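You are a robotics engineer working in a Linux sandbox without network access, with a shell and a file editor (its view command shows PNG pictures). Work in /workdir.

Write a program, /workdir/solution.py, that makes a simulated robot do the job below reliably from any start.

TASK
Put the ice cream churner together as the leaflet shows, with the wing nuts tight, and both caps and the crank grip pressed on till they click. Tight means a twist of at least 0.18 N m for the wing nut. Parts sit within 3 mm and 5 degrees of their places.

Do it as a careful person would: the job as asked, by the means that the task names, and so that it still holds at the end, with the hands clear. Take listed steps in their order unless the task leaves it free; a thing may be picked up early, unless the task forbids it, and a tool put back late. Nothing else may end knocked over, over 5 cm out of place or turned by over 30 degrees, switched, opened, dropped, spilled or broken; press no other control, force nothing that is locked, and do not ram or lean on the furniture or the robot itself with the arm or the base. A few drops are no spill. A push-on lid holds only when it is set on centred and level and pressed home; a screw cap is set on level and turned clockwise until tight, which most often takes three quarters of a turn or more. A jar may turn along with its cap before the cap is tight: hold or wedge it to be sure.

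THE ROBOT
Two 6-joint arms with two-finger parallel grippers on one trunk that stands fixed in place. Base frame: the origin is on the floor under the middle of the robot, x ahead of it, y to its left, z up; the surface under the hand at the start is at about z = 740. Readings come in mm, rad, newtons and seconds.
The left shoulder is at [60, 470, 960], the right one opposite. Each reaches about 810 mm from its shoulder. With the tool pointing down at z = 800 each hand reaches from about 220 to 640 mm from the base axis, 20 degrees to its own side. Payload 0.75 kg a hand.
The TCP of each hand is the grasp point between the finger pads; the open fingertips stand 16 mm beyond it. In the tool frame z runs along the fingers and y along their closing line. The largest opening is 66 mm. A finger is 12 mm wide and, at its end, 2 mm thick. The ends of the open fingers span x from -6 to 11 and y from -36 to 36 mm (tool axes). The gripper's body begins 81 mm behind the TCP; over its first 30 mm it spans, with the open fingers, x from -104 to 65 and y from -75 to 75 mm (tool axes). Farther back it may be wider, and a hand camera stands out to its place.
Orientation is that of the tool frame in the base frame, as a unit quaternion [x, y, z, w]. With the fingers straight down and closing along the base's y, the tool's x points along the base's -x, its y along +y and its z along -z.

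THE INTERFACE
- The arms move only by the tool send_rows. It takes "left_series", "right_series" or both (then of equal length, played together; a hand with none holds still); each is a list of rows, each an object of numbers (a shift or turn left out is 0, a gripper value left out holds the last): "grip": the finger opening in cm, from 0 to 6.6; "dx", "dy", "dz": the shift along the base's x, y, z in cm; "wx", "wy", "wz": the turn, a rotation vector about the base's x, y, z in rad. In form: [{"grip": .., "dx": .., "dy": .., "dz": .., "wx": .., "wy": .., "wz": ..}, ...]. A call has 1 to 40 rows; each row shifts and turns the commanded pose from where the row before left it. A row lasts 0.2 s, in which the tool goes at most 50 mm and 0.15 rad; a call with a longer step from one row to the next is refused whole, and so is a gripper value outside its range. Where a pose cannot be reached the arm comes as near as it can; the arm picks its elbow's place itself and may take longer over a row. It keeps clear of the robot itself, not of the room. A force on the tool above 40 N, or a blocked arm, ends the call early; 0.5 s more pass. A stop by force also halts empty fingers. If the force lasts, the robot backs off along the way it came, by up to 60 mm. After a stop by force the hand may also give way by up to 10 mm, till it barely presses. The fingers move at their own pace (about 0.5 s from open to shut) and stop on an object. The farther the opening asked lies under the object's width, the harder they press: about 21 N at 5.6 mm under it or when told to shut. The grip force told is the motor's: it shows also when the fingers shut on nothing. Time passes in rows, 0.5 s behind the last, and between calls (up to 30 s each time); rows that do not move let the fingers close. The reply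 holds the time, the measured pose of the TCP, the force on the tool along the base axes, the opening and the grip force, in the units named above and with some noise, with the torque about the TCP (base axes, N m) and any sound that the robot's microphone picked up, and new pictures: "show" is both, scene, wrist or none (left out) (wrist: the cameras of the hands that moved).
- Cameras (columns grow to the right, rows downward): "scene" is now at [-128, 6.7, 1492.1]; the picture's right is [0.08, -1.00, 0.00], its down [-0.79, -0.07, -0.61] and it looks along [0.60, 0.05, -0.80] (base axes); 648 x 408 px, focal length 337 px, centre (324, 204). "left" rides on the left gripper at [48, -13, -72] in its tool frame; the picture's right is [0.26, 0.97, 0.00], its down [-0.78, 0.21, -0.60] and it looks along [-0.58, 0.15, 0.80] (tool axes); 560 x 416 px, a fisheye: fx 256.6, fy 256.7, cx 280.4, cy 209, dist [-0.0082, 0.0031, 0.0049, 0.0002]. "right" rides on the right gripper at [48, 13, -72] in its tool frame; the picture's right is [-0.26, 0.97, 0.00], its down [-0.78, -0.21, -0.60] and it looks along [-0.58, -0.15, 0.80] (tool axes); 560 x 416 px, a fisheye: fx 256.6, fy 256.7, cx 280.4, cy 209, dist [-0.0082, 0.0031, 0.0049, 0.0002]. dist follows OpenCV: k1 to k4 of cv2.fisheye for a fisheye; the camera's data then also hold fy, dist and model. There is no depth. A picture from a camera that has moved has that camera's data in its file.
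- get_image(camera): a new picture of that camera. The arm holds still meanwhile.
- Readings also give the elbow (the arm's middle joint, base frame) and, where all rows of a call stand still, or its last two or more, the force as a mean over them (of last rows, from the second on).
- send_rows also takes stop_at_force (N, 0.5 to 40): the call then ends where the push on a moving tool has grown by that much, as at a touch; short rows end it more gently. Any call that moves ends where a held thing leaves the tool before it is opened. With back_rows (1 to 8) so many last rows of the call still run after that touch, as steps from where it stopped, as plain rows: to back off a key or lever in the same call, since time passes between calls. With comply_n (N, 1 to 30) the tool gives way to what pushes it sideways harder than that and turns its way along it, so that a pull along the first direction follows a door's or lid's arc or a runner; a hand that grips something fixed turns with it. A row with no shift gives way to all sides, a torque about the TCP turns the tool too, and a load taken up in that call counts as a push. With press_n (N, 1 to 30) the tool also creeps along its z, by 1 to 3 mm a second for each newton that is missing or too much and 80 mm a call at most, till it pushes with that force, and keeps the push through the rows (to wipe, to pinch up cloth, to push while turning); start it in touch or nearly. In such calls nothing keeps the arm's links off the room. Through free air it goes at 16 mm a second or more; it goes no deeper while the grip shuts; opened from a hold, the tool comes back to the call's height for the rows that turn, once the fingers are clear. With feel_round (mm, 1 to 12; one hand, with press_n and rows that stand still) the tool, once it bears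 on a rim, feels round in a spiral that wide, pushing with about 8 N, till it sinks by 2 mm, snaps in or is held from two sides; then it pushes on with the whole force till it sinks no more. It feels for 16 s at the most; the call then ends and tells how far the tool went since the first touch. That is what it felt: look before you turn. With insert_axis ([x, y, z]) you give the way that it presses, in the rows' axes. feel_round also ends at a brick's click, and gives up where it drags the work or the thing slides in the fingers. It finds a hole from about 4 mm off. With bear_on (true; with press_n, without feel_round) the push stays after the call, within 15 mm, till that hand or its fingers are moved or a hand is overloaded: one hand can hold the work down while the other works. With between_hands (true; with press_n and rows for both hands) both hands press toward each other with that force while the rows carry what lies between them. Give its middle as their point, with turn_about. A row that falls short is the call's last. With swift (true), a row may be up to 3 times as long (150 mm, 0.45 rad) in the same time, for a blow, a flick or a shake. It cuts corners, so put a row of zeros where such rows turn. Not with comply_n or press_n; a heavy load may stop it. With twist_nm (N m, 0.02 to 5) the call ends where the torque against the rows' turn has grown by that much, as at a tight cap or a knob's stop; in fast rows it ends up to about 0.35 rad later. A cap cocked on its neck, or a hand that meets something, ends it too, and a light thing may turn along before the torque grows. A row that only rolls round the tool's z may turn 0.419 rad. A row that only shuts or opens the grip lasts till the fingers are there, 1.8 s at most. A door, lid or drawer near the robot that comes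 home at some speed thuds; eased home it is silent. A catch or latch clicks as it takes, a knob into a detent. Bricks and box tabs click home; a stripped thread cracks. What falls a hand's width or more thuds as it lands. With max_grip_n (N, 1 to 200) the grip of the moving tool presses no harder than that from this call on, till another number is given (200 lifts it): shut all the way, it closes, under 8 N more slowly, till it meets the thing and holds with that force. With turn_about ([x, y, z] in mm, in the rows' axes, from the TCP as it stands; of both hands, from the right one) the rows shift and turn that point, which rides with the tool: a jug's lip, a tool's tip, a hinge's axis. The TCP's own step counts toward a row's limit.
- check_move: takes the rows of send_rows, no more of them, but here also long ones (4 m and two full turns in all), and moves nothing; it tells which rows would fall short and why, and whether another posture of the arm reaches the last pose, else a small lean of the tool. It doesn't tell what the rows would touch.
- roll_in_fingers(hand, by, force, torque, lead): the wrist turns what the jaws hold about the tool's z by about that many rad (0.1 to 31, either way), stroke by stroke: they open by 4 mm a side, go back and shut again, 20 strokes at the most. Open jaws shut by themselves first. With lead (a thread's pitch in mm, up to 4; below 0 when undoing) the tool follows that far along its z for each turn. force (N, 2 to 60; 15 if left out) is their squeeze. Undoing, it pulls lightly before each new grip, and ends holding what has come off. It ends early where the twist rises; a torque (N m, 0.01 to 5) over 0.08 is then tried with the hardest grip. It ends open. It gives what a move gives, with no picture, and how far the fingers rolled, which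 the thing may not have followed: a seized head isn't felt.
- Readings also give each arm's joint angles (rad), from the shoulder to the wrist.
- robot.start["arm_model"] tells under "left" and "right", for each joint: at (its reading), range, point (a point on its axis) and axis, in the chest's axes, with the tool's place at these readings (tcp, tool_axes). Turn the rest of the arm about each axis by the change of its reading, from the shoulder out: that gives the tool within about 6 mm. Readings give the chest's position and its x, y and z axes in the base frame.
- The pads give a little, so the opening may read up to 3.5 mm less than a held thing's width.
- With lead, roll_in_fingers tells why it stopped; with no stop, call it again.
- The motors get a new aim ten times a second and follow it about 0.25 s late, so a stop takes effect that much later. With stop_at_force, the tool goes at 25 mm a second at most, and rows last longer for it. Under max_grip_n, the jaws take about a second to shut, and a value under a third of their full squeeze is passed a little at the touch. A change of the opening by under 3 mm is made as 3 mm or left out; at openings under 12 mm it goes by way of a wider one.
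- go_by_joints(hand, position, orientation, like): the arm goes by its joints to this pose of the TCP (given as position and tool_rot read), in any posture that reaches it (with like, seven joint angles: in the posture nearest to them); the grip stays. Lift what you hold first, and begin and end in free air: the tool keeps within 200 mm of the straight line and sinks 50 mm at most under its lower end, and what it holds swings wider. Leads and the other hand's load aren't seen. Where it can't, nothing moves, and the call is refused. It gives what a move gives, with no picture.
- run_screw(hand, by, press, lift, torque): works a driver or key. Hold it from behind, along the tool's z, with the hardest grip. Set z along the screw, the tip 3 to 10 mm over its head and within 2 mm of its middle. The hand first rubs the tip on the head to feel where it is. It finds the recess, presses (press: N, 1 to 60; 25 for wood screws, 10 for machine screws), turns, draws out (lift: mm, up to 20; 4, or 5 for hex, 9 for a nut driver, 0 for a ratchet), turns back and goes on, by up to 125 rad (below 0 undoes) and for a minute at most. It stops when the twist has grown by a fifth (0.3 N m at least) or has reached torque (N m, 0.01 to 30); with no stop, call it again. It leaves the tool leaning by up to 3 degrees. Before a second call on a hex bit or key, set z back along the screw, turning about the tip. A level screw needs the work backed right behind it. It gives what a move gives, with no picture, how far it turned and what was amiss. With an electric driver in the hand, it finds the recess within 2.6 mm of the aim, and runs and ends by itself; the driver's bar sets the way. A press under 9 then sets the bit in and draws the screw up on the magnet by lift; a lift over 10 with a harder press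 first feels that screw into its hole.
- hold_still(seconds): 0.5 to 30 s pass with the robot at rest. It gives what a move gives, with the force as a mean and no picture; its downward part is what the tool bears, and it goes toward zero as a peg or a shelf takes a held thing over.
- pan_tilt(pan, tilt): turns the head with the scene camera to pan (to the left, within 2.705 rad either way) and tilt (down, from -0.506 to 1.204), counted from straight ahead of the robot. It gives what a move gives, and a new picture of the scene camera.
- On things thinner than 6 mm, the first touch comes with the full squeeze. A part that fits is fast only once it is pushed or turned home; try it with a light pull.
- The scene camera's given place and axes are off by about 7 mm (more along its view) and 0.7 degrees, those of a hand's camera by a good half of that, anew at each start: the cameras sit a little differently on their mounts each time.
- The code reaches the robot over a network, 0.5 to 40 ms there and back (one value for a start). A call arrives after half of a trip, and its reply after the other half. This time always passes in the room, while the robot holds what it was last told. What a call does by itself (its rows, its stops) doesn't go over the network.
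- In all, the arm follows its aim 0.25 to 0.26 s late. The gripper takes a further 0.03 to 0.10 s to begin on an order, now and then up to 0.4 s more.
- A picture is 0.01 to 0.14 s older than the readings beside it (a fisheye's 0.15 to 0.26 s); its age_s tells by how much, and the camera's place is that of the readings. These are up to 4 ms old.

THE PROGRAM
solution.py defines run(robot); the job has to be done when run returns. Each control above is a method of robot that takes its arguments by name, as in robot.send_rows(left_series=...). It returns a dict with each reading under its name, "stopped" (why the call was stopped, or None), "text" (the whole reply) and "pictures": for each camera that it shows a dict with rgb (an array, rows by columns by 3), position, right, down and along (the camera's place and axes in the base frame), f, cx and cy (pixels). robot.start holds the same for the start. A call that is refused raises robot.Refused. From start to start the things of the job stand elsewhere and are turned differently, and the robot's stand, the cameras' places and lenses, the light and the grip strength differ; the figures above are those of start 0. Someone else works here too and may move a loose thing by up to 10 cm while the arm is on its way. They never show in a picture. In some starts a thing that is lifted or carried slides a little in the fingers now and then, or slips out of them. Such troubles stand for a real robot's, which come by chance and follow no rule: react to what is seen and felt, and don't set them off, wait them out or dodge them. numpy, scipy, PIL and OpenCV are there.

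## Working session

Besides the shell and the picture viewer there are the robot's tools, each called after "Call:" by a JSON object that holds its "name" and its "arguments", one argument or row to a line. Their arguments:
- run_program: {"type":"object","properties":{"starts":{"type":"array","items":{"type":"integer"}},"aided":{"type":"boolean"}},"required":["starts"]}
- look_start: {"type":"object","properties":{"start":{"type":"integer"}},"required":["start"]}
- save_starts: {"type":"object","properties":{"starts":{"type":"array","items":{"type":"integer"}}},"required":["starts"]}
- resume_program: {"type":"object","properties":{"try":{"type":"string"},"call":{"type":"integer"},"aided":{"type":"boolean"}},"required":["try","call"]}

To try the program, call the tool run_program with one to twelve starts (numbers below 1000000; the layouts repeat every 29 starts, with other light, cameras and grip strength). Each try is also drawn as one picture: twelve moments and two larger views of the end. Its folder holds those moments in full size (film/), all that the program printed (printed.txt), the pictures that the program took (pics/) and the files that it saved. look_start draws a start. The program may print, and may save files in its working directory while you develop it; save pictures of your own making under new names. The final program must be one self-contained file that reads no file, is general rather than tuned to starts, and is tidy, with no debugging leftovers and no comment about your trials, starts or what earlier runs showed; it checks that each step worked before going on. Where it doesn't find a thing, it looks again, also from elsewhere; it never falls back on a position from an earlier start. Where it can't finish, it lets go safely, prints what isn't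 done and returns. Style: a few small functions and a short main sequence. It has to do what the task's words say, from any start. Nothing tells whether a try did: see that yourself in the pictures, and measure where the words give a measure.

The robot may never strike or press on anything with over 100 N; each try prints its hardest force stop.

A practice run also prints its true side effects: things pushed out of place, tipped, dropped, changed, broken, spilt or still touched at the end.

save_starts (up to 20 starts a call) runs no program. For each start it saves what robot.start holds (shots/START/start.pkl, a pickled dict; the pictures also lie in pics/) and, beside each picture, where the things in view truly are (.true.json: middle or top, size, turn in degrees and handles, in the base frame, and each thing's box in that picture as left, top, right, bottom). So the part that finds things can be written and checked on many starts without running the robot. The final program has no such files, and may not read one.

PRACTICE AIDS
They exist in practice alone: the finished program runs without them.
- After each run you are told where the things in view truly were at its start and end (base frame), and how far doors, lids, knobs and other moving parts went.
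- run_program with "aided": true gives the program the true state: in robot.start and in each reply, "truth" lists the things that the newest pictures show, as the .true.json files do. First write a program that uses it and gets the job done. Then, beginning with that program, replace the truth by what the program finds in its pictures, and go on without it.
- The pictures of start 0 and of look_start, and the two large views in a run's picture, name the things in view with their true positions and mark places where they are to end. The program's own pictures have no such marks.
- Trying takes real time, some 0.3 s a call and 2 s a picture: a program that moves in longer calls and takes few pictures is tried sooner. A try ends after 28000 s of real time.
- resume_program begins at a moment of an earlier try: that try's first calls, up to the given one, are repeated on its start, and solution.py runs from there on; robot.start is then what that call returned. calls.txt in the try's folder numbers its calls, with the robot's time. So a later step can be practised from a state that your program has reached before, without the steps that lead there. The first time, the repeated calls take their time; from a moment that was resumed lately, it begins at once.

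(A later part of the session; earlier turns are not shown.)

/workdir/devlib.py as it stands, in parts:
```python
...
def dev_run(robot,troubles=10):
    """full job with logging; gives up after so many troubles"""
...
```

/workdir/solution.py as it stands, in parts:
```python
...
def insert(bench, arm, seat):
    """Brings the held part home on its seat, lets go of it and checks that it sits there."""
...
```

View /workdir/tmp/a.png

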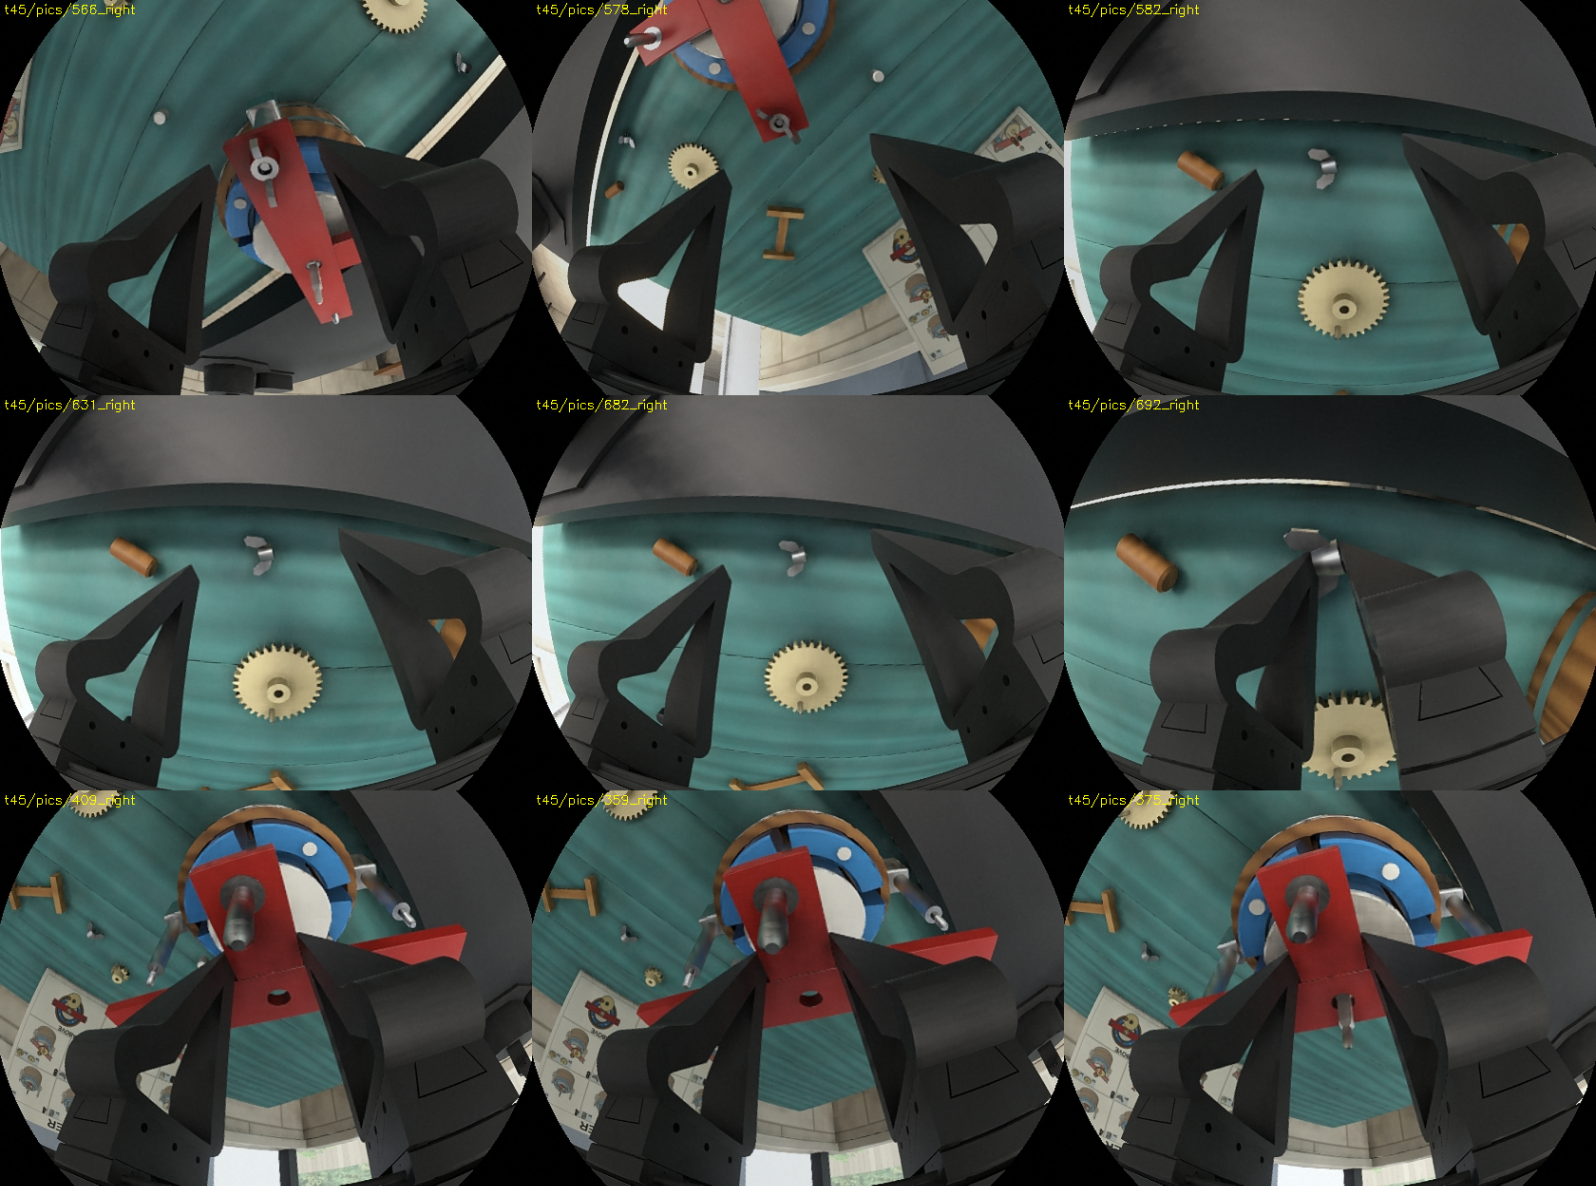

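```bash
cd /workdir; cat > tmp/dev_stub.py <<'EOF'
import sys; sys.path.insert(0,'/workdir')
from devlib import *
def run(robot): dev_run(robot,troubles=12)
EOF
cp tmp/dev_stub.py solution.py; free -m; df -h /workdir | tail -1
```

```text
               total        used        free      shared  buff/cache   available
Mem:            3984         326        3665          13         233        3658
Swap:              0           0           0
/dev/vda        252G  7.7G   74G  10% /
```

Call:
{"name": "run_program", "arguments": {
  "starts": [46,47,48,49,50,51]
}}

```text
start 46: the program ran to its end; ended at 2060 s after 913 calls; force stops 0; side effects: none; picture: runs/052_start46/film.png
truly, at the start (base frame, mm): churn tub middle [358.0, 58.0, 823.0], turned 4.0 degrees; cold pack middle [611.0, 257.0, 789.0], turned -9.0 degrees; cold pack middle [615.0, 466.0, 789.0], turned -8.0 degrees; cold pack middle [589.0, 375.0, 789.0], turned -113.0 degrees; cold pack middle [415.0, 509.0, 789.0], turned 82.0 degrees; churn can middle [448.0, 412.0, 797.0], turned -84.0 degrees; churn dasher middle [592.0, 120.0, 826.0], turned 171.0 degrees; churn lid middle [300.0, 341.0, 753.0], turned 88.0 degrees; churn bridge middle [598.0, -220.0, 759.0], turned 84.0 degrees; small gear middle [299.0, -178.0, 750.0], turned -151.0 degrees; large gear middle [233.0, -369.0, 754.0], turned -84.0 degrees; wing nut middle [517.0, -9.0, 746.0], turned 28.0 degrees; wing nut middle [421.0, -380.0, 746.0], turned -4.0 degrees; white shaft cap middle [440.0, -217.0, 748.0], turned -172.0 degrees; black axle cap middle [284.0, -289.0, 748.0], turned -168.0 degrees; wooden crank grip middle [324.0, -89.0, 749.0], turned -109.0 degrees
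truly, at the end (base frame, mm): churn tub middle [288.0, -27.0, 823.0], turned -28.0 degrees; cold pack middle [303.0, -76.0, 801.0], turned -73.0 degrees; cold pack middle [238.0, -40.0, 801.0], turned -164.0 degrees; cold pack middle [273.0, 23.0, 801.0], turned 107.0 degrees; churn can middle [288.0, -27.0, 809.0], turned 124.0 degrees; churn lid middle [288.0, -27.0, 875.0], turned -88.0 degrees; churn bridge middle [301.0, -4.0, 908.0], turned 152.0 degrees; small gear middle [289.0, -27.0, 907.0], turned 150.0 degrees; large gear middle [315.0, 22.0, 912.0], turned 153.0 degrees; wing nut middle [368.0, -70.0, 907.0], turned -21.0 degrees; wing nut middle [209.0, 15.0, 907.0], turned -179.0 degrees; white shaft cap middle [289.0, -27.0, 927.0], turned -142.0 degrees; black axle cap middle [314.0, 22.0, 926.0], turned 80.0 degrees; wooden crank grip middle [289.0, 35.0, 928.0], turned -36.0 degrees
0.16] 17.6
  hold 848 0.75 [-0.09  0.06 -0.01  0.07  0.13 -0.39] 17.6
  churner 0.66 [ 0.38  1.09 -0.2   0.02  0.01 -0.02] 1
  see 848 large gear 0.74 [ 0.06 -0.12 -0.15  0.02 -0.02 -0.03]
  hold 850 0.77 [-0.03 -0.01  0.01 -0.02  0.02  0.85] 17.6
  over 24 [-0.29  0.63 23.66  0.15  0.06  0.52]
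  sink 11.0 [ 0.86  0.28 12.07  0.17 -0.18 -0.13] [3.3, 6.1, 3.1]
  HEARD 853  snap
  press 14 [-0.67  0.25 -1.12 -0.44  0.15 -0.01] True
  churner 0.52 [ 0.24 -0.19  0.05 -0.   -0.    0.23] 1
  see 857 grip 0.56 [ 0.15 -0.35 -0.08 -0.02 -0.01 -0.  ]
STATE 857 real 2395 s cpu 152 s rss 423
carry 857 black cap right 0.46 [ 282.78 -288.58  748.  ]
  see 860 black cap 0.6 [-0.08  0.29  0.47  0.01 -0.01  0.  ]
  shut 17.2 17.6 [ 0.46  1.1  -0.13] 23.3
  hold 867 0.68 [-0.75  0.5  -0.43  0.32 -0.02  0.12] 17.2
  hold 869 0.77 [-0.07 -0.03  0.1  -0.02  0.01 -0.01] 17.2
  hold 871 0.8 [-0.02  0.01  0.07 -0.    0.01 -0.08] 17.2
  churner 0.55 [-0.41 -1.11  0.07  0.01  0.01  0.18] 1
  see 871 bridge 0.72 [ 0.1  -0.04  0.41  0.29 -0.14 -0.19]
  hold 875 0.72 [ 0.06  0.06 -0.    0.02  0.    0.06] 17.2
  over 12 [-0.05 -0.45 11.72  0.08  0.14  0.22]
  sink 1.0 [ 0.71  0.31  2.    0.03  0.12 -0.04] [3.1, 5.3, 1.9]
  press 14 [ 0.54  0.67  1.41 -0.03 -0.01  0.08] False
  HEARD 879  snap
  press 20 [ 0.06  0.21 -0.38 -0.15  0.05  0.08] True
  churner 0.51 [ 0.14 -0.15 -0.08  0.01 -0.    0.17] 1
  see 883 black cap 0.59 [-0.03  0.14 -0.11 -0.   -0.01  0.  ]
STATE 883 real 2480 s cpu 154 s rss 423
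carry 883 white cap right 0.3 [ 437.61 -215.85  748.  ]
  see 887 white cap 0.78 [-0.53 -0.05  0.14  0.    0.02  0.  ]
  shut 14.0 15 [ 0.25  0.32 -0.06] 22.8
  hold 894 0.66 [-0.06  0.02 -0.08 -0.01  0.01  0.01] 14.0
  hold 896 0.71 [ 0.07  0.02  0.08  0.02 -0.02  0.1 ] 14.0
  hold 898 0.68 [-0.01  0.03 -0.02  0.02 -0.04 -0.  ] 14.0
  hold 900 0.67 [ 0.01 -0.01  0.06  0.03 -0.04  0.08] 14.0
  churner 0.53 [-0.96  0.17 -0.03  0.01 -0.   -0.16] 1
  see 900 bridge 0.71 [-0.47  0.23 -0.35 -0.76  0.29 -0.24]
  hold 902 0.71 [ 0.01 -0.03 -0.    0.02 -0.01 -0.09] 14.0
  over 13 [ 0.17 -0.53 11.83 -0.29  0.02 -0.04]
  sink 1.0 [ 1.1   1.1   3.1   0.13 -0.16 -0.04] [-0.6, -0.6, 1.1]
  press 14 [ 1.13  0.53  3.    0.04 -0.21 -0.03] False
  HEARD 906  snap
  press 20 [ 1.16  0.16  1.61 -0.33 -0.09 -0.03] True
  churner 0.49 [ 0.21  0.02  0.    0.01 -0.    0.15] 1
  see 910 white cap 0.66 [ 0.53  0.01  0.89 -0.    0.02 -0.  ]
STATE 910 real 2565 s cpu 157 s rss 423
The churner is put together. @ 913

start 47: the program ran to its end; ended at 966 s after 429 calls; force stops 0; side effects: none; picture: runs/052_start47/film.png
truly, at the start (base frame, mm): churn tub middle [638.0, 144.0, 823.0], turned 89.0 degrees; cold pack middle [728.0, 504.0, 789.0], turned -27.0 degrees; cold pack middle [393.0, 327.0, 789.0], turned 62.0 degrees; cold pack middle [488.0, 635.0, 789.0], turned 125.0 degrees; cold pack middle [658.0, 384.0, 789.0], turned -52.0 degrees; churn can middle [549.0, 414.0, 797.0], turned 83.0 degrees; churn dasher middle [461.0, 212.0, 826.0], turned 133.0 degrees; churn lid middle [425.0, 66.0, 753.0], turned 142.0 degrees; churn bridge middle [643.0, -110.0, 772.0], turned -75.0 degrees; small gear middle [412.0, -378.0, 750.0], turned 11.0 degrees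; large gear middle [368.0, -137.0, 754.0], turned 63.0 degrees; wing nut middle [481.0, -213.0, 746.0], turned 105.0 degrees; wing nut middle [501.0, -326.0, 746.0], turned 173.0 degrees; black axle cap middle [313.0, 48.0, 748.0], turned -92.0 degrees; wooden crank grip middle [388.0, -241.0, 749.0], turned 4.0 degrees
truly, at the end (base frame, mm): churn tub middle [365.0, -62.0, 823.0], turned 142.0 degrees; cold pack middle [371.0, -114.0, 801.0], turned -84.0 degrees; cold pack middle [414.0, 414.0, 756.0], turned 140.0 degrees; cold pack middle [359.0, -11.0, 801.0], turned 98.0 degrees; cold pack middle [313.0, -68.0, 801.0], turned -173.0 degrees; churn can middle [549.0, 414.0, 797.0], turned 83.0 degrees; churn dasher middle [461.0, 212.0, 826.0], turned 133.0 degrees; churn lid middle [383.0, 497.0, 753.0], turned -11.0 degrees; churn bridge middle [643.0, -110.0, 772.0], turned -75.0 degrees; small gear middle [412.0, -378.0, 750.0], turned 11.0 degrees; large gear middle [527.0, -439.0, 754.0], turned -72.0 degrees; wing nut middle [481.0, -213.0, 746.0], turned 105.0 degrees; wing nut middle [501.0, -326.0, 746.0], turned 173.0 degrees; white shaft cap middle [341.0, -310.0, 748.0], turned -81.0 degrees; black axle cap middle [313.0, 48.0, 748.0], turned -92.0 degrees; wooden crank grip middle [388.0, -241.0, 749.0], turned 4.0 degrees
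47]
raising 1.1 (np.int64(3), np.int64(4)) left
  see 320 pack 0.65 [ 2.88  3.58 -0.1   0.02  0.04 -0.21]
  stub 325 0.0 [ 0.24  1.32 -3.5 ] 18.1
Trying again: the fingers missed the pack's stub. @ 325
STATE 328 real 918 s cpu 135 s rss 432
carry 328 pack left inf [377.58 384.74 753.38]
raising 1.25 (np.int64(4), np.int64(4)) left
  see 331 pack 0.65 [2.7  3.61 0.1  0.   0.02 0.2 ]
  stub 336 0.0 [ 1.24 -0.11 -3.75] 17.8
Trying again: the fingers missed the pack's stub. @ 336
STATE 339 real 931 s cpu 136 s rss 432
carry 339 pack left inf [380.41 388.25 753.49]
raising 1.33 (np.int64(7), np.int64(4)) left
  see 342 pack 0.67 [ 3.3   3.19  0.13  0.19  0.24 -0.16]
  stub 347 0.0 [ 0.75  1.15 -3.28] 18.1
Trying again: the fingers missed the pack's stub. @ 347
STATE 350 real 942 s cpu 137 s rss 432
carry 350 pack left inf [383.37 391.69 753.6 ]
raising 1.32 (np.int64(7), np.int64(4)) left
  see 353 pack 0.66 [ 8.49 -1.36 -0.35  3.8   4.99 -0.12]
  stub 362 0.0 [ 0.58  1.17 -3.23] 18.1
Trying again: the fingers missed the pack's stub. @ 362
STATE 365 real 958 s cpu 138 s rss 432
carry 365 pack left inf [387.26 393.83 753.32]
raising 1.31 (np.int64(7), np.int64(4)) left
  see 368 pack 0.64 [ 2.86  3.59  0.06 -0.06 -0.03 -0.49]
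  stub 373 0.0 [ 1.88 -1.31 -3.53] 17.6
Trying again: the fingers missed the pack's stub. @ 373
STATE 376 real 973 s cpu 139 s rss 432
carry 376 pack left inf [389.84 397.65 753.39]
raising 1.57 (np.int64(10), np.int64(4)) left
  see 379 pack 0.66 [ 3.88  3.39  0.12  0.05  0.08 -0.37]
  stub 388 0.0 [ 1.43 -0.03 -3.22] 18.1
Trying again: the fingers missed the pack's stub. @ 388
STATE 391 real 990 s cpu 140 s rss 432
carry 391 pack left inf [393.42 401.3  753.53]
raising 1.57 (np.int64(10), np.int64(4)) left
  see 394 pack 0.66 [ 3.52  2.86 -0.3  -0.01  0.03 -0.1 ]
  stub 402 0.0 [-0.29  0.16 -3.01] 18.5
Trying again: the fingers missed the pack's stub. @ 402
STATE 405 real 1008 s cpu 141 s rss 432
carry 405 pack left inf [396.84 404.2  753.25]
raising 1.57 (np.int64(10), np.int64(4)) left
  see 408 pack 0.68 [ 3.25  2.62 -0.1  -0.06 -0.05 -0.06]
  stub 417 0.0 [ 1.6  -1.17 -2.9 ] 17.6
Trying again: the fingers missed the pack's stub. @ 417
STATE 420 real 1026 s cpu 142 s rss 432
carry 420 pack left inf [400.11 406.8  753.17]
raising 1.6 (np.int64(7), np.int64(4)) left
  see 423 pack 0.67 [ 2.88  2.86  0.06 -0.02 -0.02 -0.23]
  stub 429 0.0 [ 1.41 -0.76 -3.35] 16.8
Trying again: the fingers missed the pack's stub. @ 429
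GAVE UP (dev limit)

start 48: the program ran to its end; ended at 2128 s after 925 calls; force stops 0; side effects: none; picture: runs/052_start48/film.png
truly, at the start (base frame, mm): churn tub middle [367.0, 142.0, 823.0], turned 151.0 degrees; cold pack middle [513.0, 600.0, 789.0], turned -113.0 degrees; cold pack middle [659.0, 470.0, 789.0], turned 134.0 degrees; cold pack middle [501.0, 301.0, 789.0], turned 102.0 degrees; cold pack middle [545.0, -15.0, 789.0], turned 147.0 degrees; churn can middle [393.0, 516.0, 797.0], turned -95.0 degrees; churn dasher middle [476.0, 394.0, 826.0], turned -84.0 degrees; churn lid middle [254.0, 426.0, 753.0], turned -116.0 degrees; churn bridge middle [536.0, -214.0, 773.0], turned 90.0 degrees; small gear middle [223.0, -93.0, 750.0], turned 72.0 degrees; large gear middle [319.0, -88.0, 754.0], turned -1.0 degrees; wing nut middle [317.0, -226.0, 746.0], turned -110.0 degrees; wing nut middle [252.0, -170.0, 746.0], turned -82.0 degrees; white shaft cap middle [422.0, -78.0, 748.0], turned 75.0 degrees; black axle cap middle [256.0, -333.0, 748.0], turned -60.0 degrees; wooden crank grip middle [453.0, -215.0, 749.0], turned 99.0 degrees
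truly, at the end (base frame, mm): churn tub middle [294.0, -20.0, 823.0], turned 150.0 degrees; cold pack middle [281.0, 31.0, 801.0], turned 105.0 degrees; cold pack middle [343.0, -4.0, 801.0], turned 17.0 degrees; cold pack middle [244.0, -34.0, 801.0], turned -165.0 degrees; cold pack middle [309.0, -70.0, 801.0], turned -75.0 degrees; churn can middle [294.0, -20.0, 809.0], turned 14.0 degrees; churn dasher middle [294.0, -20.0, 842.0], turned 151.0 degrees; churn lid middle [295.0, -20.0, 875.0], turned 49.0 degrees; churn bridge middle [307.0, 3.0, 908.0], turned 150.0 degrees; small gear middle [294.0, -20.0, 907.0], turned 61.0 degrees; large gear middle [322.0, 28.0, 912.0], turned 151.0 degrees; wing nut middle [216.0, 25.0, 907.0], turned -167.0 degrees; wing nut middle [373.0, -64.0, 907.0], turned 167.0 degrees; white shaft cap middle [294.0, -20.0, 927.0], turned -38.0 degrees; black axle cap middle [322.0, 28.0, 926.0], turned -155.0 degrees; wooden crank grip middle [297.0, 42.0, 928.0], turned -150.0 degrees
.05 -0.03 -1.91] 18.0
  churner 0.57 [ 1.47  0.25  1.07 -0.01 -0.11 -0.13] 1
  see 854 large gear 0.64 [-0.25  0.1   1.17 -0.03 -0.21 -0.09]
  hold 858 0.88 [ 0.01  0.05  0.   -0.02 -0.03 -1.98] 18.0
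  over 24 [ 0.   -0.03 21.74 -0.36  0.05 -1.92]
  sink 11.0 [-0.85  0.43 10.33 -0.04  0.3  -0.19] [0.7, 2.3, 0.1]
  HEARD 861  snap
  press 14 [-0.54 -0.55  0.21 -0.09  0.29 -0.2 ] True
  churner 0.59 [ 0.75 -0.43  0.17  0.01  0.    0.67] 1
  see 865 grip 0.8 [ 0.1   0.08  0.37 -0.01 -0.02 -0.  ]
STATE 865 real 2528 s cpu 190 s rss 426
carry 865 black cap right 0.51 [ 250.61 -332.96  748.  ]
  see 868 black cap 0.75 [ 0.58  0.57  0.95 -0.01 -0.04  0.  ]
  shut 16.9 17.6 [0.29 0.53 0.51] 24.1
  hold 875 0.69 [ 0.01  0.19 -0.22 -0.2  -0.07 -0.2 ] 16.9
  hold 877 0.67 [ 0.   -0.03  0.07 -0.01  0.   -0.32] 16.9
  hold 879 0.71 [ 0.01  0.05 -0.06 -0.03 -0.01 -0.17] 16.9
  hold 881 0.72 [ 0.   -0.02 -0.03 -0.02 -0.   -0.06] 16.9
  churner 0.56 [-1.97 -1.76 -0.5   0.01  0.03 -0.35] 1
  see 881 bridge 0.72 [-0.09  0.45  0.56  0.39 -0.17  0.07]
  hold 887 0.73 [-0.   -0.03 -0.02 -0.02 -0.   -0.23] 16.9
  over 12 [ 0.83 -0.9  12.58 -0.09 -0.2  -0.18]
  sink 1.0 [ 0.26  0.52  3.64  0.19 -0.03  0.01] [1.0, 2.8, 1.7]
  press 14 [-0.14 -0.21  1.36 -0.14  0.01  0.01] False
  HEARD 891  snap
  press 20 [-0.07  0.1   0.03  0.01 -0.06 -0.06] True
  churner 0.59 [-0.25  0.03 -0.17  0.01  0.    0.01] 1
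  see 895 black cap 0.82 [-0.04  0.    0.29 -0.02  0.01 -0.  ]
STATE 895 real 2625 s cpu 193 s rss 426
carry 895 white cap right 1.3 [416.37 -77.42 748.  ]
  see 898 white cap 0.61 [-0.68  0.46  0.01  0.02  0.02  0.  ]
  shut 14.0 15 [0.18 0.57 0.09] 24.0
  hold 905 0.74 [ 0.84 -0.15 -0.31  0.14 -0.07  0.24] 14.0
  hold 908 0.72 [-0.01  0.02 -0.    0.03 -0.01  0.1 ] 14.0
  hold 910 0.7 [ 0.   -0.01 -0.04  0.01 -0.02 -0.05] 14.0
  hold 912 0.71 [ 0.02  0.   -0.08  0.   -0.02 -0.04] 14.0
  churner 0.54 [-0.2   0.65 -0.47 -0.02  0.01 -0.17] 1
  see 912 bridge 0.73 [-0.5   0.22  0.29 -0.67  0.44 -0.  ]
  hold 914 0.73 [ 0.05 -0.   -0.09 -0.   -0.07 -0.06] 14.0
  over 13 [-0.04 -0.32 10.73 -0.16  0.14 -0.73]
  sink 1.0 [ 0.47  0.52  1.81 -0.03 -0.1  -0.09] [1.4, 3.8, 1.5]
  press 14 [ 0.62 -0.    1.59  0.1   0.02 -0.35] False
  HEARD 918  snap
  press 20 [ 0.14 -0.67  0.39 -0.01  0.24 -0.51] True
  churner 0.55 [ 0.02 -0.03 -0.41 -0.01  0.    0.05] 1
  see 922 white cap 0.66 [ 0.46 -0.09  0.43 -0.01 -0.02 -0.  ]
STATE 922 real 2722 s cpu 196 s rss 426
The churner is put together. @ 925

start 49: the program ran to its end; ended at 3691 s after 1643 calls; force stops 0; side effects: ch grip is still touched; picture: runs/052_start49/film.png
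truly, at the start (base frame, mm): churn tub middle [634.0, 103.0, 823.0], turned -99.0 degrees; cold pack middle [477.0, 250.0, 789.0], turned -38.0 degrees; cold pack middle [742.0, 403.0, 789.0], turned -82.0 degrees; cold pack middle [500.0, 615.0, 789.0], turned -126.0 degrees; cold pack middle [339.0, 105.0, 789.0], turned 28.0 degrees; churn can middle [447.0, 411.0, 797.0], turned 48.0 degrees; churn dasher middle [633.0, 308.0, 826.0], turned -38.0 degrees; churn lid middle [349.0, 266.0, 753.0], turned 34.0 degrees; churn bridge middle [631.0, -296.0, 759.0], turned -95.0 degrees; small gear middle [427.0, 104.0, 750.0], turned -135.0 degrees; large gear middle [436.0, -180.0, 754.0], turned -80.0 degrees; wing nut middle [591.0, -88.0, 746.0], turned 71.0 degrees; wing nut middle [416.0, -352.0, 746.0], turned -37.0 degrees; white shaft cap middle [450.0, 22.0, 748.0], turned -116.0 degrees; black axle cap middle [324.0, -330.0, 748.0], turned -90.0 degrees; wooden crank grip middle [532.0, -378.0, 749.0], turned -5.0 degrees
truly, at the end (base frame, mm): churn tub middle [368.0, -68.0, 823.0], turned -43.0 degrees; cold pack middle [369.0, -15.0, 801.0], turned 90.0 degrees; cold pack middle [370.0, -119.0, 801.0], turned -88.0 degrees; cold pack middle [316.0, -72.0, 801.0], turned -175.0 degrees; cold pack middle [421.0, -65.0, 801.0], turned 3.0 degrees; churn can middle [369.0, -67.0, 809.0], turned 53.0 degrees; churn dasher middle [367.0, -67.0, 842.0], turned -46.0 degrees; churn lid middle [368.0, -68.0, 875.0], turned -67.0 degrees; churn bridge middle [350.0, -87.0, 908.0], turned -44.0 degrees; small gear middle [367.0, -67.0, 907.0], turned -49.0 degrees; large gear middle [329.0, -108.0, 912.0], turned -43.0 degrees; wing nut middle [303.0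, -6.0, 907.0], turned 178.0 degrees; wing nut middle [433.0, -130.0, 907.0], turned 151.0 degrees; white shaft cap middle [373.0, 545.0, 748.0], turned 21.0 degrees; black axle cap middle [324.0, -330.0, 748.0], turned -90.0 degrees; wooden crank grip middle [351.0, -130.0, 947.0], turned -139.0 degrees
751.35]
  see 1584 grip 0.55 [ 0.06 -0.33 -1.12  0.02  0.06  0.13]
  shut 17.9 19 [ 0.5  -0.14  0.87] 29.5
  hold 1592 0.51 [ 1.01 -0.43 -0.95  0.15  0.83 -0.19] 17.9
  hold 1595 0.52 [0.16 0.1  0.47 0.36 0.09 0.14] 17.9
  hold 1597 0.53 [ 0.15 -0.45  0.5  -0.32 -0.12 -0.12] 17.9
  hold 1599 0.59 [-0.13  0.52 -0.81  0.32 -0.04 -0.42] 17.9
  churner 0.5 [-0.23 -0.69 -0.11 -0.   -0.   -0.64] 1
  see 1599 large gear 0.66 [-0.04 -0.13 -0.14  0.    0.01 -0.4 ]
  hold 1604 0.6 [ 0.04 -0.05  0.03 -0.06 -0.03 -0.37] 17.9
  over 24 [-2.14 -1.06 23.14 -0.17  0.35 -0.16]
  hold 1609 0.6 [-0.06 -0.   -0.03 -0.04  0.08 -0.41] 17.9
  over 24 [ 1.02 -0.42 23.99 -0.06  0.2  -0.51]
  sink 11.0 [ 2.1   2.13 19.46  0.96 -0.08 -0.54] [0.2, -1.0, 5.6]
  push [ 0.58  0.47 19.51 -0.02 -0.23 -0.02]
  hold 1613 0.6 [-0.01 -0.42 -0.02 -0.98 -0.01 -0.4 ] 17.9
  over 24 [ 0.05 -0.6  23.96 -0.89 -0.14 -0.31]
  sink 11.0 [ 1.29  1.49 19.3   0.75 -0.2  -0.27] [-1.4, -0.5, 5.3]
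  push [ 0.18  0.06 19.51  0.    0.14 -0.3 ]
  hold 1618 0.61 [ 0.02 -0.02 -0.03 -0.08 -0.04 -0.36] 17.9
  over 24 [-1.14 -0.25 23.5  -0.11  0.43 -0.21]
  sink 11.0 [ 1.36  1.85 19.35  0.85 -0.16 -0.24] [-3.4, -1.0, 4.0]
  push [ 0.88  0.75 19.45  0.08 -0.01 -0.24]
  hold 1622 0.6 [ 0.02 -0.02  0.05  0.   -0.02 -0.42] 17.9
  over 24 [ 0.65  0.04 24.73 -0.06 -0.22 -0.46]
  sink 11.0 [ 2.3   1.66 19.52  0.66 -0.39 -0.31] [-3.8, -2.6, 2.8]
  push [ 1.03  0.34 19.64  0.12 -0.03 -0.19]
  hold 1626 0.59 [ 0.11 -0.09  0.1  -0.1  -0.15 -0.48] 17.9
  over 24 [ 0.94 -0.16 23.83  0.06 -0.29 -0.46]
  sink 11.0 [ 1.94  2.05 19.47  0.98 -0.09 -0.53] [1.8, 0.1, 5.8]
  push [ 0.03  0.34 19.54  0.01  0.07 -0.14]
  hold 1630 0.6 [ 0.12 -0.27  0.06 -0.57 -0.23  0.84] 17.9
  over 24 [ 0.36 -0.12 25.43 -0.7  -0.08  0.68]
  sink 11.0 [ 0.3   2.22 19.46  0.97 -0.32 -0.01] [-4.1, -2.3, 5.4]
  push [-0.97  0.6  19.44  0.24  0.03  0.25]
  hold 1634 0.61 [ 0.2  -0.72  0.06 -1.66 -0.48 -0.34] 17.9
  over 24 [ 1.24 -1.14 24.33 -1.59 -0.38 -0.37]
  hold 1636 0.61 [ 0.04 -0.    0.   -0.   -0.07 -0.52] 17.9
  over 24 [-0.08 -0.79 23.89  0.    0.01 -0.46]
  sink 11.0 [ 2.31  1.76 19.39  1.05 -0.04 -0.67] [0.3, -1.6, 5.9]
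  push [ 1.1  -0.1  19.45  0.11 -0.09 -0.31]
  hold 1641 0.61 [ 0.01 -0.07 -0.04 -0.19 -0.08  0.35] 17.9
  over 24 [ 0.12 -0.1  23.49 -0.3   0.01  0.25]
  sink 11.0 [ 1.34  1.64 19.62  0.91 -0.11 -0.02] [0.8, -0.8, 5.7]
  push [ 0.43  0.12 19.52  0.14  0.06 -0.04]
Trying again: the grip does not go in. @ 1643
GAVE UP (dev limit)

start 50: the program ran to its end; ended at 3220 s after 1354 calls; force stops 0; side effects: none; picture: runs/052_start50/film.png
truly, at the start (base frame, mm): churn tub middle [433.0, 73.0, 823.0], turned -168.0 degrees; cold pack middle [684.0, 144.0, 789.0], turned -157.0 degrees; cold pack middle [431.0, 366.0, 789.0], turned 167.0 degrees; cold pack middle [527.0, 389.0, 789.0], turned -100.0 degrees; cold pack middle [627.0, 40.0, 789.0], turned -43.0 degrees; churn can middle [641.0, 505.0, 797.0], turned -158.0 degrees; churn dasher middle [523.0, 295.0, 826.0], turned -117.0 degrees; churn lid middle [332.0, 324.0, 753.0], turned 176.0 degrees; churn bridge middle [625.0, -231.0, 774.0], turned 119.0 degrees; small gear middle [449.0, -433.0, 750.0], turned 33.0 degrees; large gear middle [413.0, -172.0, 754.0], turned 33.0 degrees; wing nut middle [541.0, -77.0, 746.0], turned 146.0 degrees; wing nut middle [373.0, -61.0, 746.0], turned -31.0 degrees; black axle cap middle [555.0, -404.0, 748.0], turned 112.0 degrees; wooden crank grip middle [619.0, -59.0, 749.0], turned -163.0 degrees
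truly, at the end (base frame, mm): churn tub middle [354.0, -88.0, 823.0], turned 150.0 degrees; cold pack middle [304.0, -102.0, 801.0], turned -165.0 degrees; cold pack middle [341.0, -38.0, 801.0], turned 105.0 degrees; cold pack middle [404.0, -74.0, 801.0], turned 16.0 degrees; cold pack middle [370.0, -137.0, 801.0], turned -72.0 degrees; churn can middle [355.0, -88.0, 809.0], turned 119.0 degrees; churn dasher middle [355.0, -87.0, 842.0], turned 161.0 degrees; churn lid middle [354.0, -87.0, 874.0], turned -9.0 degrees; churn bridge middle [368.0, -65.0, 908.0], turned 150.0 degrees; small gear middle [355.0, -87.0, 907.0], turned -25.0 degrees; large gear middle [383.0, -39.0, 912.0], turned 148.0 degrees; wing nut middle [433.0, -132.0, 907.0], turned 116.0 degrees; wing nut middle [276.0, -44.0, 907.0], turned 1.0 degrees; white shaft cap middle [354.0, -87.0, 927.0], turned 138.0 degrees; black axle cap middle [382.0, -39.0, 926.0], turned -101.0 degrees; wooden crank grip middle [358.0, -24.0, 928.0], turned -164.0 degrees
ld 1268 0.65 [ 0.3  -0.28 -1.09 -0.04  0.18 -0.04] 13.9
  hold 1270 0.61 [ 0.07 -0.1   0.15  0.08 -0.08  0.03] 13.9
  hold 1272 0.68 [-0.07  0.    0.08  0.06 -0.06  0.04] 13.9
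  hold 1274 0.6 [ 1.23  0.85 -2.39 -1.14 -0.05 -0.29] 13.9
  churner 0.39 [ 0.14  0.13  0.01 -0.02 -0.   -0.12] 2
  see 1274 bridge 0.57 [ 0.41  0.35 -0.79 -0.62  0.36  0.17]
  hold 1276 0.58 [-0.1   0.03  0.03 -0.02  0.04  0.18] 13.9
  over 13 [-0.6   0.1  12.54 -0.11  0.18  0.27]
  sink 1.0 [-0.04  0.07  1.62 -0.16  0.2  -0.38] [-1.4, -2.5, -0.2]
  press 14 [ 0.04  0.62  1.83  0.1   0.23 -0.24] False
  press 20 [-0.05 -0.41  0.45 -0.19  0.31 -0.17] False
  churner 0.39 [-0.45  0.15  0.06 -0.01 -0.   -0.59] 2
  see 1284 white cap 0.49 [ 0.53  0.51  1.18  0.01 -0.02 -0.  ]
STATE 1284 real 4062 s cpu 474 s rss 654
  churner 0.42 [ 0.43 -0.18  0.18 -0.02 -0.01  0.51] 2
  see 1290 white cap 0.57 [-0.98 -0.62  1.85 -0.06 -0.05 -0.01]
  press 18 [ 0.06 -1.37  0.61 -0.24  0.13  0.04] False
  press 26 [-0.8  -1.84 -1.19 -0.42  0.31 -0.17] False
  press 32 [-0.62 -1.68 -1.19 -0.24  0.19 -0.18] False
  press 37 [-0.6  -1.74 -1.18 -0.26  0.21 -0.19] False
Trying again: the white cap does not click. @ 1300
STATE 1303 real 4130 s cpu 476 s rss 654
  churner 0.41 [-0.01  0.15  0.1  -0.01 -0.   -0.13] 2
  see 1309 white cap 0.47 [-0.31 -0.03 -1.3   0.06  0.02 -0.  ]
  press 18 [-1.55 -0.59 -0.37 -0.21  0.31  0.07] False
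  press 26 [-1.23 -0.29 -0.46 -0.04  0.23 -0.13] False
  press 32 [-1.15 -0.01 -0.56  0.03  0.15 -0.06] False
  press 37 [-0.82 -0.11 -0.45  0.06  0.11 -0.07] False
Trying again: the white cap does not click. @ 1318
STATE 1321 real 4205 s cpu 477 s rss 654
  churner 0.43 [ 0.04 -0.12  0.04 -0.03  0.    0.05] 2
  see 1327 white cap 0.49 [-0.02  0.05  0.09  0.04 -0.06 -0.  ]
  press 18 [ 0.63 -1.12 -0.38 -0.23  0.04 -0.23] False
  press 26 [ 0.85 -1.5  -0.48 -0.31 -0.05 -0.22] False
  press 32 [ 0.74 -1.59 -0.57 -0.29  0.07 -0.25] False
  press 37 [ 0.52 -1.32 -0.48 -0.23  0.15 -0.3 ] False
Trying again: the white cap does not click. @ 1336
STATE 1339 real 4277 s cpu 479 s rss 654
  churner 0.43 [-0.01 -0.06  0.19 -0.01 -0.    0.07] 2
  see 1345 white cap 0.37 [ 0.28 -0.42  0.17  0.03 -0.03 -0.01]
  press 18 [-0.1  -0.8   0.05 -0.38  0.19  0.02] False
  press 26 [-0.57 -0.57 -0.03 -0.25  0.31 -0.05] False
  press 32 [-0.37 -0.56 -0.03 -0.26  0.22 -0.19] False
  press 37 [-0.19 -0.6  -0.06 -0.28  0.11 -0.17] False
Trying again: the white cap does not click. @ 1354
GAVE UP (dev limit)

start 51: the program ran to its end; ended at 2737 s after 1166 calls; force stops 0; side effects: none; picture: runs/052_start51/film.png
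truly, at the start (base frame, mm): churn tub middle [436.0, 49.0, 823.0], turned -89.0 degrees; cold pack middle [470.0, 263.0, 789.0], turned 110.0 degrees; cold pack middle [634.0, 512.0, 789.0], turned 85.0 degrees; cold pack middle [596.0, 290.0, 789.0], turned 32.0 degrees; cold pack middle [580.0, 178.0, 789.0], turned 119.0 degrees; churn can middle [406.0, 473.0, 797.0], turned -88.0 degrees; churn dasher middle [303.0, 343.0, 826.0], turned -10.0 degrees; churn lid middle [279.0, 179.0, 753.0], turned -23.0 degrees; churn bridge middle [626.0, -212.0, 771.0], turned -113.0 degrees; small gear middle [479.0, -97.0, 750.0], turned 8.0 degrees; large gear middle [372.0, -171.0, 754.0], turned -121.0 degrees; wing nut middle [418.0, -314.0, 746.0], turned -75.0 degrees; wing nut middle [470.0, -338.0, 746.0], turned 66.0 degrees; white shaft cap middle [294.0, -85.0, 748.0], turned 1.0 degrees; black axle cap middle [259.0, -352.0, 748.0], turned -16.0 degrees; wooden crank grip middle [273.0, -237.0, 749.0], turned 92.0 degrees
truly, at the end (base frame, mm): churn tub middle [319.0, -49.0, 823.0], turned -35.0 degrees; cold pack middle [308.0, 2.0, 801.0], turned 102.0 degrees; cold pack middle [369.0, -39.0, 801.0], turned 10.0 degrees; cold pack middle [329.0, -100.0, 801.0], turned -80.0 degrees; cold pack middle [268.0, -57.0, 801.0], turned -171.0 degrees; churn can middle [319.0, -49.0, 809.0], turned -30.0 degrees; churn dasher middle [318.0, -50.0, 842.0], turned -127.0 degrees; churn lid middle [319.0, -49.0, 876.0], turned -173.0 degrees; churn bridge middle [303.0, -70.0, 908.0], turned -35.0 degrees; small gear middle [318.0, -50.0, 907.0], turned -131.0 degrees; large gear middle [286.0, -94.0, 912.0], turned -36.0 degrees; wing nut middle [392.0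, -101.0, 907.0], turned 168.0 degrees; wing nut middle [245.0, 3.0, 907.0], turned 171.0 degrees; white shaft cap middle [318.0, -50.0, 927.0], turned -56.0 degrees; black axle cap middle [286.0, -94.0, 926.0], turned 126.0 degrees; wooden crank grip middle [309.0, -111.0, 928.0], turned -170.0 degrees
3 -0.56  0.59 -0.01 -0.01 -0.37] 1
  see 1091 large gear 0.76 [-0.19  0.07  0.63  0.02  0.05  0.3 ]
  hold 1095 0.75 [ 0.08 -0.23  0.06 -0.51 -0.35 -1.52] 17.5
  over 24 [-0.5  -1.01 22.46 -0.53 -0.15 -1.68]
  sink 11.0 [ 0.17  0.58 10.73 -0.11  0.03 -0.13] [0.0, 1.1, -1.8]
  HEARD 1098  snap
  press 14 [ 0.77 -0.95 -0.84  0.13  0.41 -0.39] True
  churner 0.53 [ 0.11 -0.56  0.11  0.   -0.   -0.8 ] 1
  see 1102 grip 0.72 [ 0.43 -0.12 -0.07 -0.01  0.04 -0.  ]
STATE 1102 real 3050 s cpu 264 s rss 426
carry 1102 black cap right 0.33 [ 265.58 -350.28  748.  ]
  see 1105 black cap 0.61 [ 0.44  0.13  0.6  -0.01 -0.01  0.  ]
  shut 16.8 17.6 [-0.54  0.43 -0.51] 33.0
  hold 1114 0.68 [ 0.11 -0.02  0.04  0.01 -0.03 -0.01] 16.8
  hold 1117 0.62 [ 0.11  0.02  0.01  0.02 -0.04 -0.03] 16.8
  hold 1119 0.69 [ 0.01 -0.03  0.09  0.02 -0.07  0.1 ] 16.8
  hold 1121 0.71 [-0.    0.07 -0.13 -0.    0.03 -0.11] 16.8
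  churner 0.52 [-1.8   0.22 -0.11  0.02 -0.02  0.7 ] 1
  see 1121 bridge 0.72 [-0.05  0.07 -0.4   0.25 -0.2   0.25]
  hold 1127 0.72 [-0.03  0.03 -0.06 -0.01 -0.02 -0.2 ] 16.8
  over 12 [-0.79 -0.63 11.73  0.03  0.06 -0.29]
  sink 1.0 [ 0.35 -0.69  2.34  0.01 -0.02 -0.15] [-0.4, -2.5, -1.5]
  press 14 [ 0.43 -0.62  1.75  0.04  0.03 -0.11] False
  HEARD 1131  snap
  press 20 [ 0.53 -0.51  0.73  0.01  0.09 -0.12] True
  churner 0.54 [ 0.43 -0.06 -0.04  0.01 -0.   -0.14] 1
  see 1135 black cap 0.71 [ 0.43 -0.25  0.41  0.    0.01  0.  ]
STATE 1135 real 3152 s cpu 266 s rss 426
carry 1135 white cap right 0.3 [ 481.36 -475.63  747.88]
  see 1138 white cap 0.79 [ 0.5   0.28  0.09 -0.    0.01 -0.  ]
  shut 13.9 15 [0.81 0.46 0.9 ] 33.8
  hold 1146 0.69 [ 0.29 -0.13  0.03 -0.06  0.02  0.01] 13.9
  hold 1148 0.69 [-0.04 -0.06 -0.01 -0.07  0.05  0.01] 13.9
  hold 1150 0.67 [ 0.05 -0.05 -0.02 -0.04  0.06  0.12] 13.9
  hold 1152 0.63 [-0.01  0.07 -0.04 -0.05  0.04  0.06] 13.9
  churner 0.5 [ 0.9   0.8  -0.16  0.04 -0.03 -0.02] 2
  see 1152 bridge 0.72 [-0.13  0.17 -0.49 -0.54  0.42  0.24]
  hold 1156 0.68 [ 0.01 -0.   -0.04 -0.03  0.03  0.15] 13.9
  over 13 [ 0.07  0.66 12.84  0.18 -0.27  0.21]
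  sink 1.0 [-0.01 -0.67  3.3  -0.05 -0.06 -0.04] [-2.1, -3.8, -0.5]
  press 14 [ 0.07 -1.15  3.28 -0.23  0.02 -0.05] False
  HEARD 1160  snap
  press 20 [ 0.19 -1.44  2.17 -0.29  0.14 -0.11] True
  churner 0.46 [-0.09 -0.22  0.07  0.02 -0.01 -0.2 ] 2
  see 1164 white cap 0.67 [ 0.74 -0.91  0.79  0.   -0.01 -0.01]
STATE 1164 real 3251 s cpu 269 s rss 426
The churner is put together. @ 1166
```

```bash
cd /workdir; for s in 46 47 48 49 50 51; do echo == $s; grep -n "Trying\|HEARD\|found\|fished\|^things" runs/052_start$s/printed.txt | cut -c1-170; done
```

```text
== 46
1:things [('tub', 0.45), ('pack', 0.68), ('pack', 0.61), ('pack', 0.6), ('pack', 0.65), ('large gear', 0.61), ('lid', 0.72), ('bridge', 0.76), ('can', 0.55), ('dasher', 0
446:  HEARD 853  snap
463:  HEARD 879  snap
481:  HEARD 906  snap
== 47
1:things [('tub', 0.58), ('pack', 0.61), ('pack', 0.71), ('pack', 0.51), ('pack', 0.48), ('large gear', 0.64), ('lid', 0.63), ('bridge', 0.72), ('can', 0.52), ('dasher', 
61:Trying again: stopped in row 4 (left hand): the held thing left the tool; the commanded pose is now the measured one. @ 165
64:  found pack 0.66 [368.54 374.73 755.14] 1.59
115:Trying again: the fingers missed the pack's stub. @ 288
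121:Trying again: the fingers missed the pack's stub. @ 303
127:Trying again: the fingers missed the pack's stub. @ 314
133:Trying again: the fingers missed the pack's stub. @ 325
139:Trying again: the fingers missed the pack's stub. @ 336
145:Trying again: the fingers missed the pack's stub. @ 347
151:Trying again: the fingers missed the pack's stub. @ 362
157:Trying again: the fingers missed the pack's stub. @ 373
163:Trying again: the fingers missed the pack's stub. @ 388
169:Trying again: the fingers missed the pack's stub. @ 402
175:Trying again: the fingers missed the pack's stub. @ 417
181:Trying again: the fingers missed the pack's stub. @ 429
== 48
1:things [('tub', 0.48), ('pack', 0.57), ('pack', 0.58), ('pack', 0.57), ('pack', 0.52), ('large gear', 0.67), ('lid', 0.62), ('bridge', 0.68), ('can', 0.41), ('dasher', 
309:Trying again: the nut sits askew in the fingers. @ 583
445:  HEARD 861  snap
463:  HEARD 891  snap
481:  HEARD 918  snap
== 49
1:things [('tub', 0.52), ('pack', 0.53), ('pack', 0.52), ('pack', 0.53), ('pack', 0.59), ('large gear', 0.64), ('lid', 0.69), ('bridge', 0.68), ('can', 0.5), ('dasher', 0
199:Trying again: the fingers missed the lid. @ 389
204:Trying again: the lid is not where it was. @ 395
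207:  found lid 0.58 [362.75 182.95 753.  ] 0.0
208:  found nut 0.45 [591.18 -86.15 746.18] 1.69
429:Trying again: stopped in row 8 (right hand): the held thing left the tool; the commanded pose is now the measured one. @ 875
432:  found large gear 0.48 [ 497.58 -478.87  754.  ] 0.0
494:Trying again: the grip does not go in. @ 1001
537:Trying again: the grip does not go in. @ 1069
580:Trying again: the grip does not go in. @ 1136
623:Trying again: the grip does not go in. @ 1202
666:Trying again: the grip does not go in. @ 1270
709:Trying again: the grip does not go in. @ 1345
754:Trying again: the grip does not go in. @ 1418
799:Trying again: the grip does not go in. @ 1493
844:Trying again: the grip does not go in. @ 1569
891:Trying again: the grip does not go in. @ 1643
== 50
1:things [('tub', 0.38), ('pack', 0.47), ('pack', 0.43), ('pack', 0.51), ('pack', 0.43), ('large gear', 0.55), ('lid', 0.62), ('bridge', 0.58), ('can', 0.37), ('dasher', 
219:Trying again: stopped in row 8 (right hand): the held thing left the tool; the commanded pose is now the measured one. @ 489
222:  found bridge 0.59 [ 573.42 -234.98  770.05] 0.2
223:  found nut 0.44 [543.54 -73.49 746.22] 1.69
224:  found rest 0.62 [ 601.53 -279.48  746.25] 0.0
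249:Trying again: the fingers missed the nut. @ 573
254:Trying again: the nut is not where it was. @ 579
257:  found black cap 0.49 [ 557.01 -401.9   748.  ] 0.0
258:  found nut 0.5 [ 477.1  -574.29  746.37] 1.67
259:  found nut 0.46 [543.44 -74.24 746.2 ] 1.69
477:  HEARD 1055  snap
494:  HEARD 1082  snap
522:Trying again: the white cap does not click. @ 1129
526:Trying again: the white cap is not on its pin. @ 1138
531:  fished white cap 0.52 1.05 0.11 False
556:Trying again: the white cap does not click. @ 1187
560:Trying again: the white cap is not on its pin. @ 1196
565:  fished white cap 0.57 1.04 0.11 False
590:Trying again: the white cap does not click. @ 1243
594:Trying again: the white cap is not on its pin. @ 1252
599:  fished white cap 0.51 0.88 0.13 False
624:Trying again: the white cap does not click. @ 1300
632:Trying again: the white cap does not click. @ 1318
640:Trying again: the white cap does not click. @ 1336
648:Trying again: the white cap does not click. @ 1354
== 51
1:things [('tub', 0.45), ('pack', 0.67), ('pack', 0.56), ('pack', 0.51), ('pack', 0.51), ('large gear', 0.66), ('lid', 0.66), ('bridge', 0.73), ('can', 0.53), ('dasher', 
7:Trying again: the large gear is not where it was. @ 43
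10:  found pack 0.45 [584.75 180.56 789.5 ] 0.0
11:  found large gear 0.67 [ 377.88 -247.64  754.  ] 0.0
86:Trying again: stopped in row 6 (left hand): the held thing left the tool; the commanded pose is now the measured one. @ 217
89:  found pack 0.59 [440.25 277.54 755.24] 1.58
124:Trying again: the fingers missed the pack's stub. @ 325
129:Trying again: the pack lies otherwise than thought. @ 331
135:Trying again: the fingers missed the pack's stub. @ 343
140:Trying again: the pack lies otherwise than thought. @ 349
146:Trying again: stopped in row 7 (left hand): the held thing left the tool; the commanded pose is now the measured one. @ 362
149:  found pack 0.58 [375.66 315.49 756.74] 1.55
150:  found dasher 0.45 [255.2  370.32 826.  ] 0.0
156:Trying again: the fingers missed the pack's stub. @ 415
161:Trying again: the pack lies otherwise than thought. @ 421
508:  HEARD 1098  snap
526:  HEARD 1131  snap
544:  HEARD 1160  snap
```

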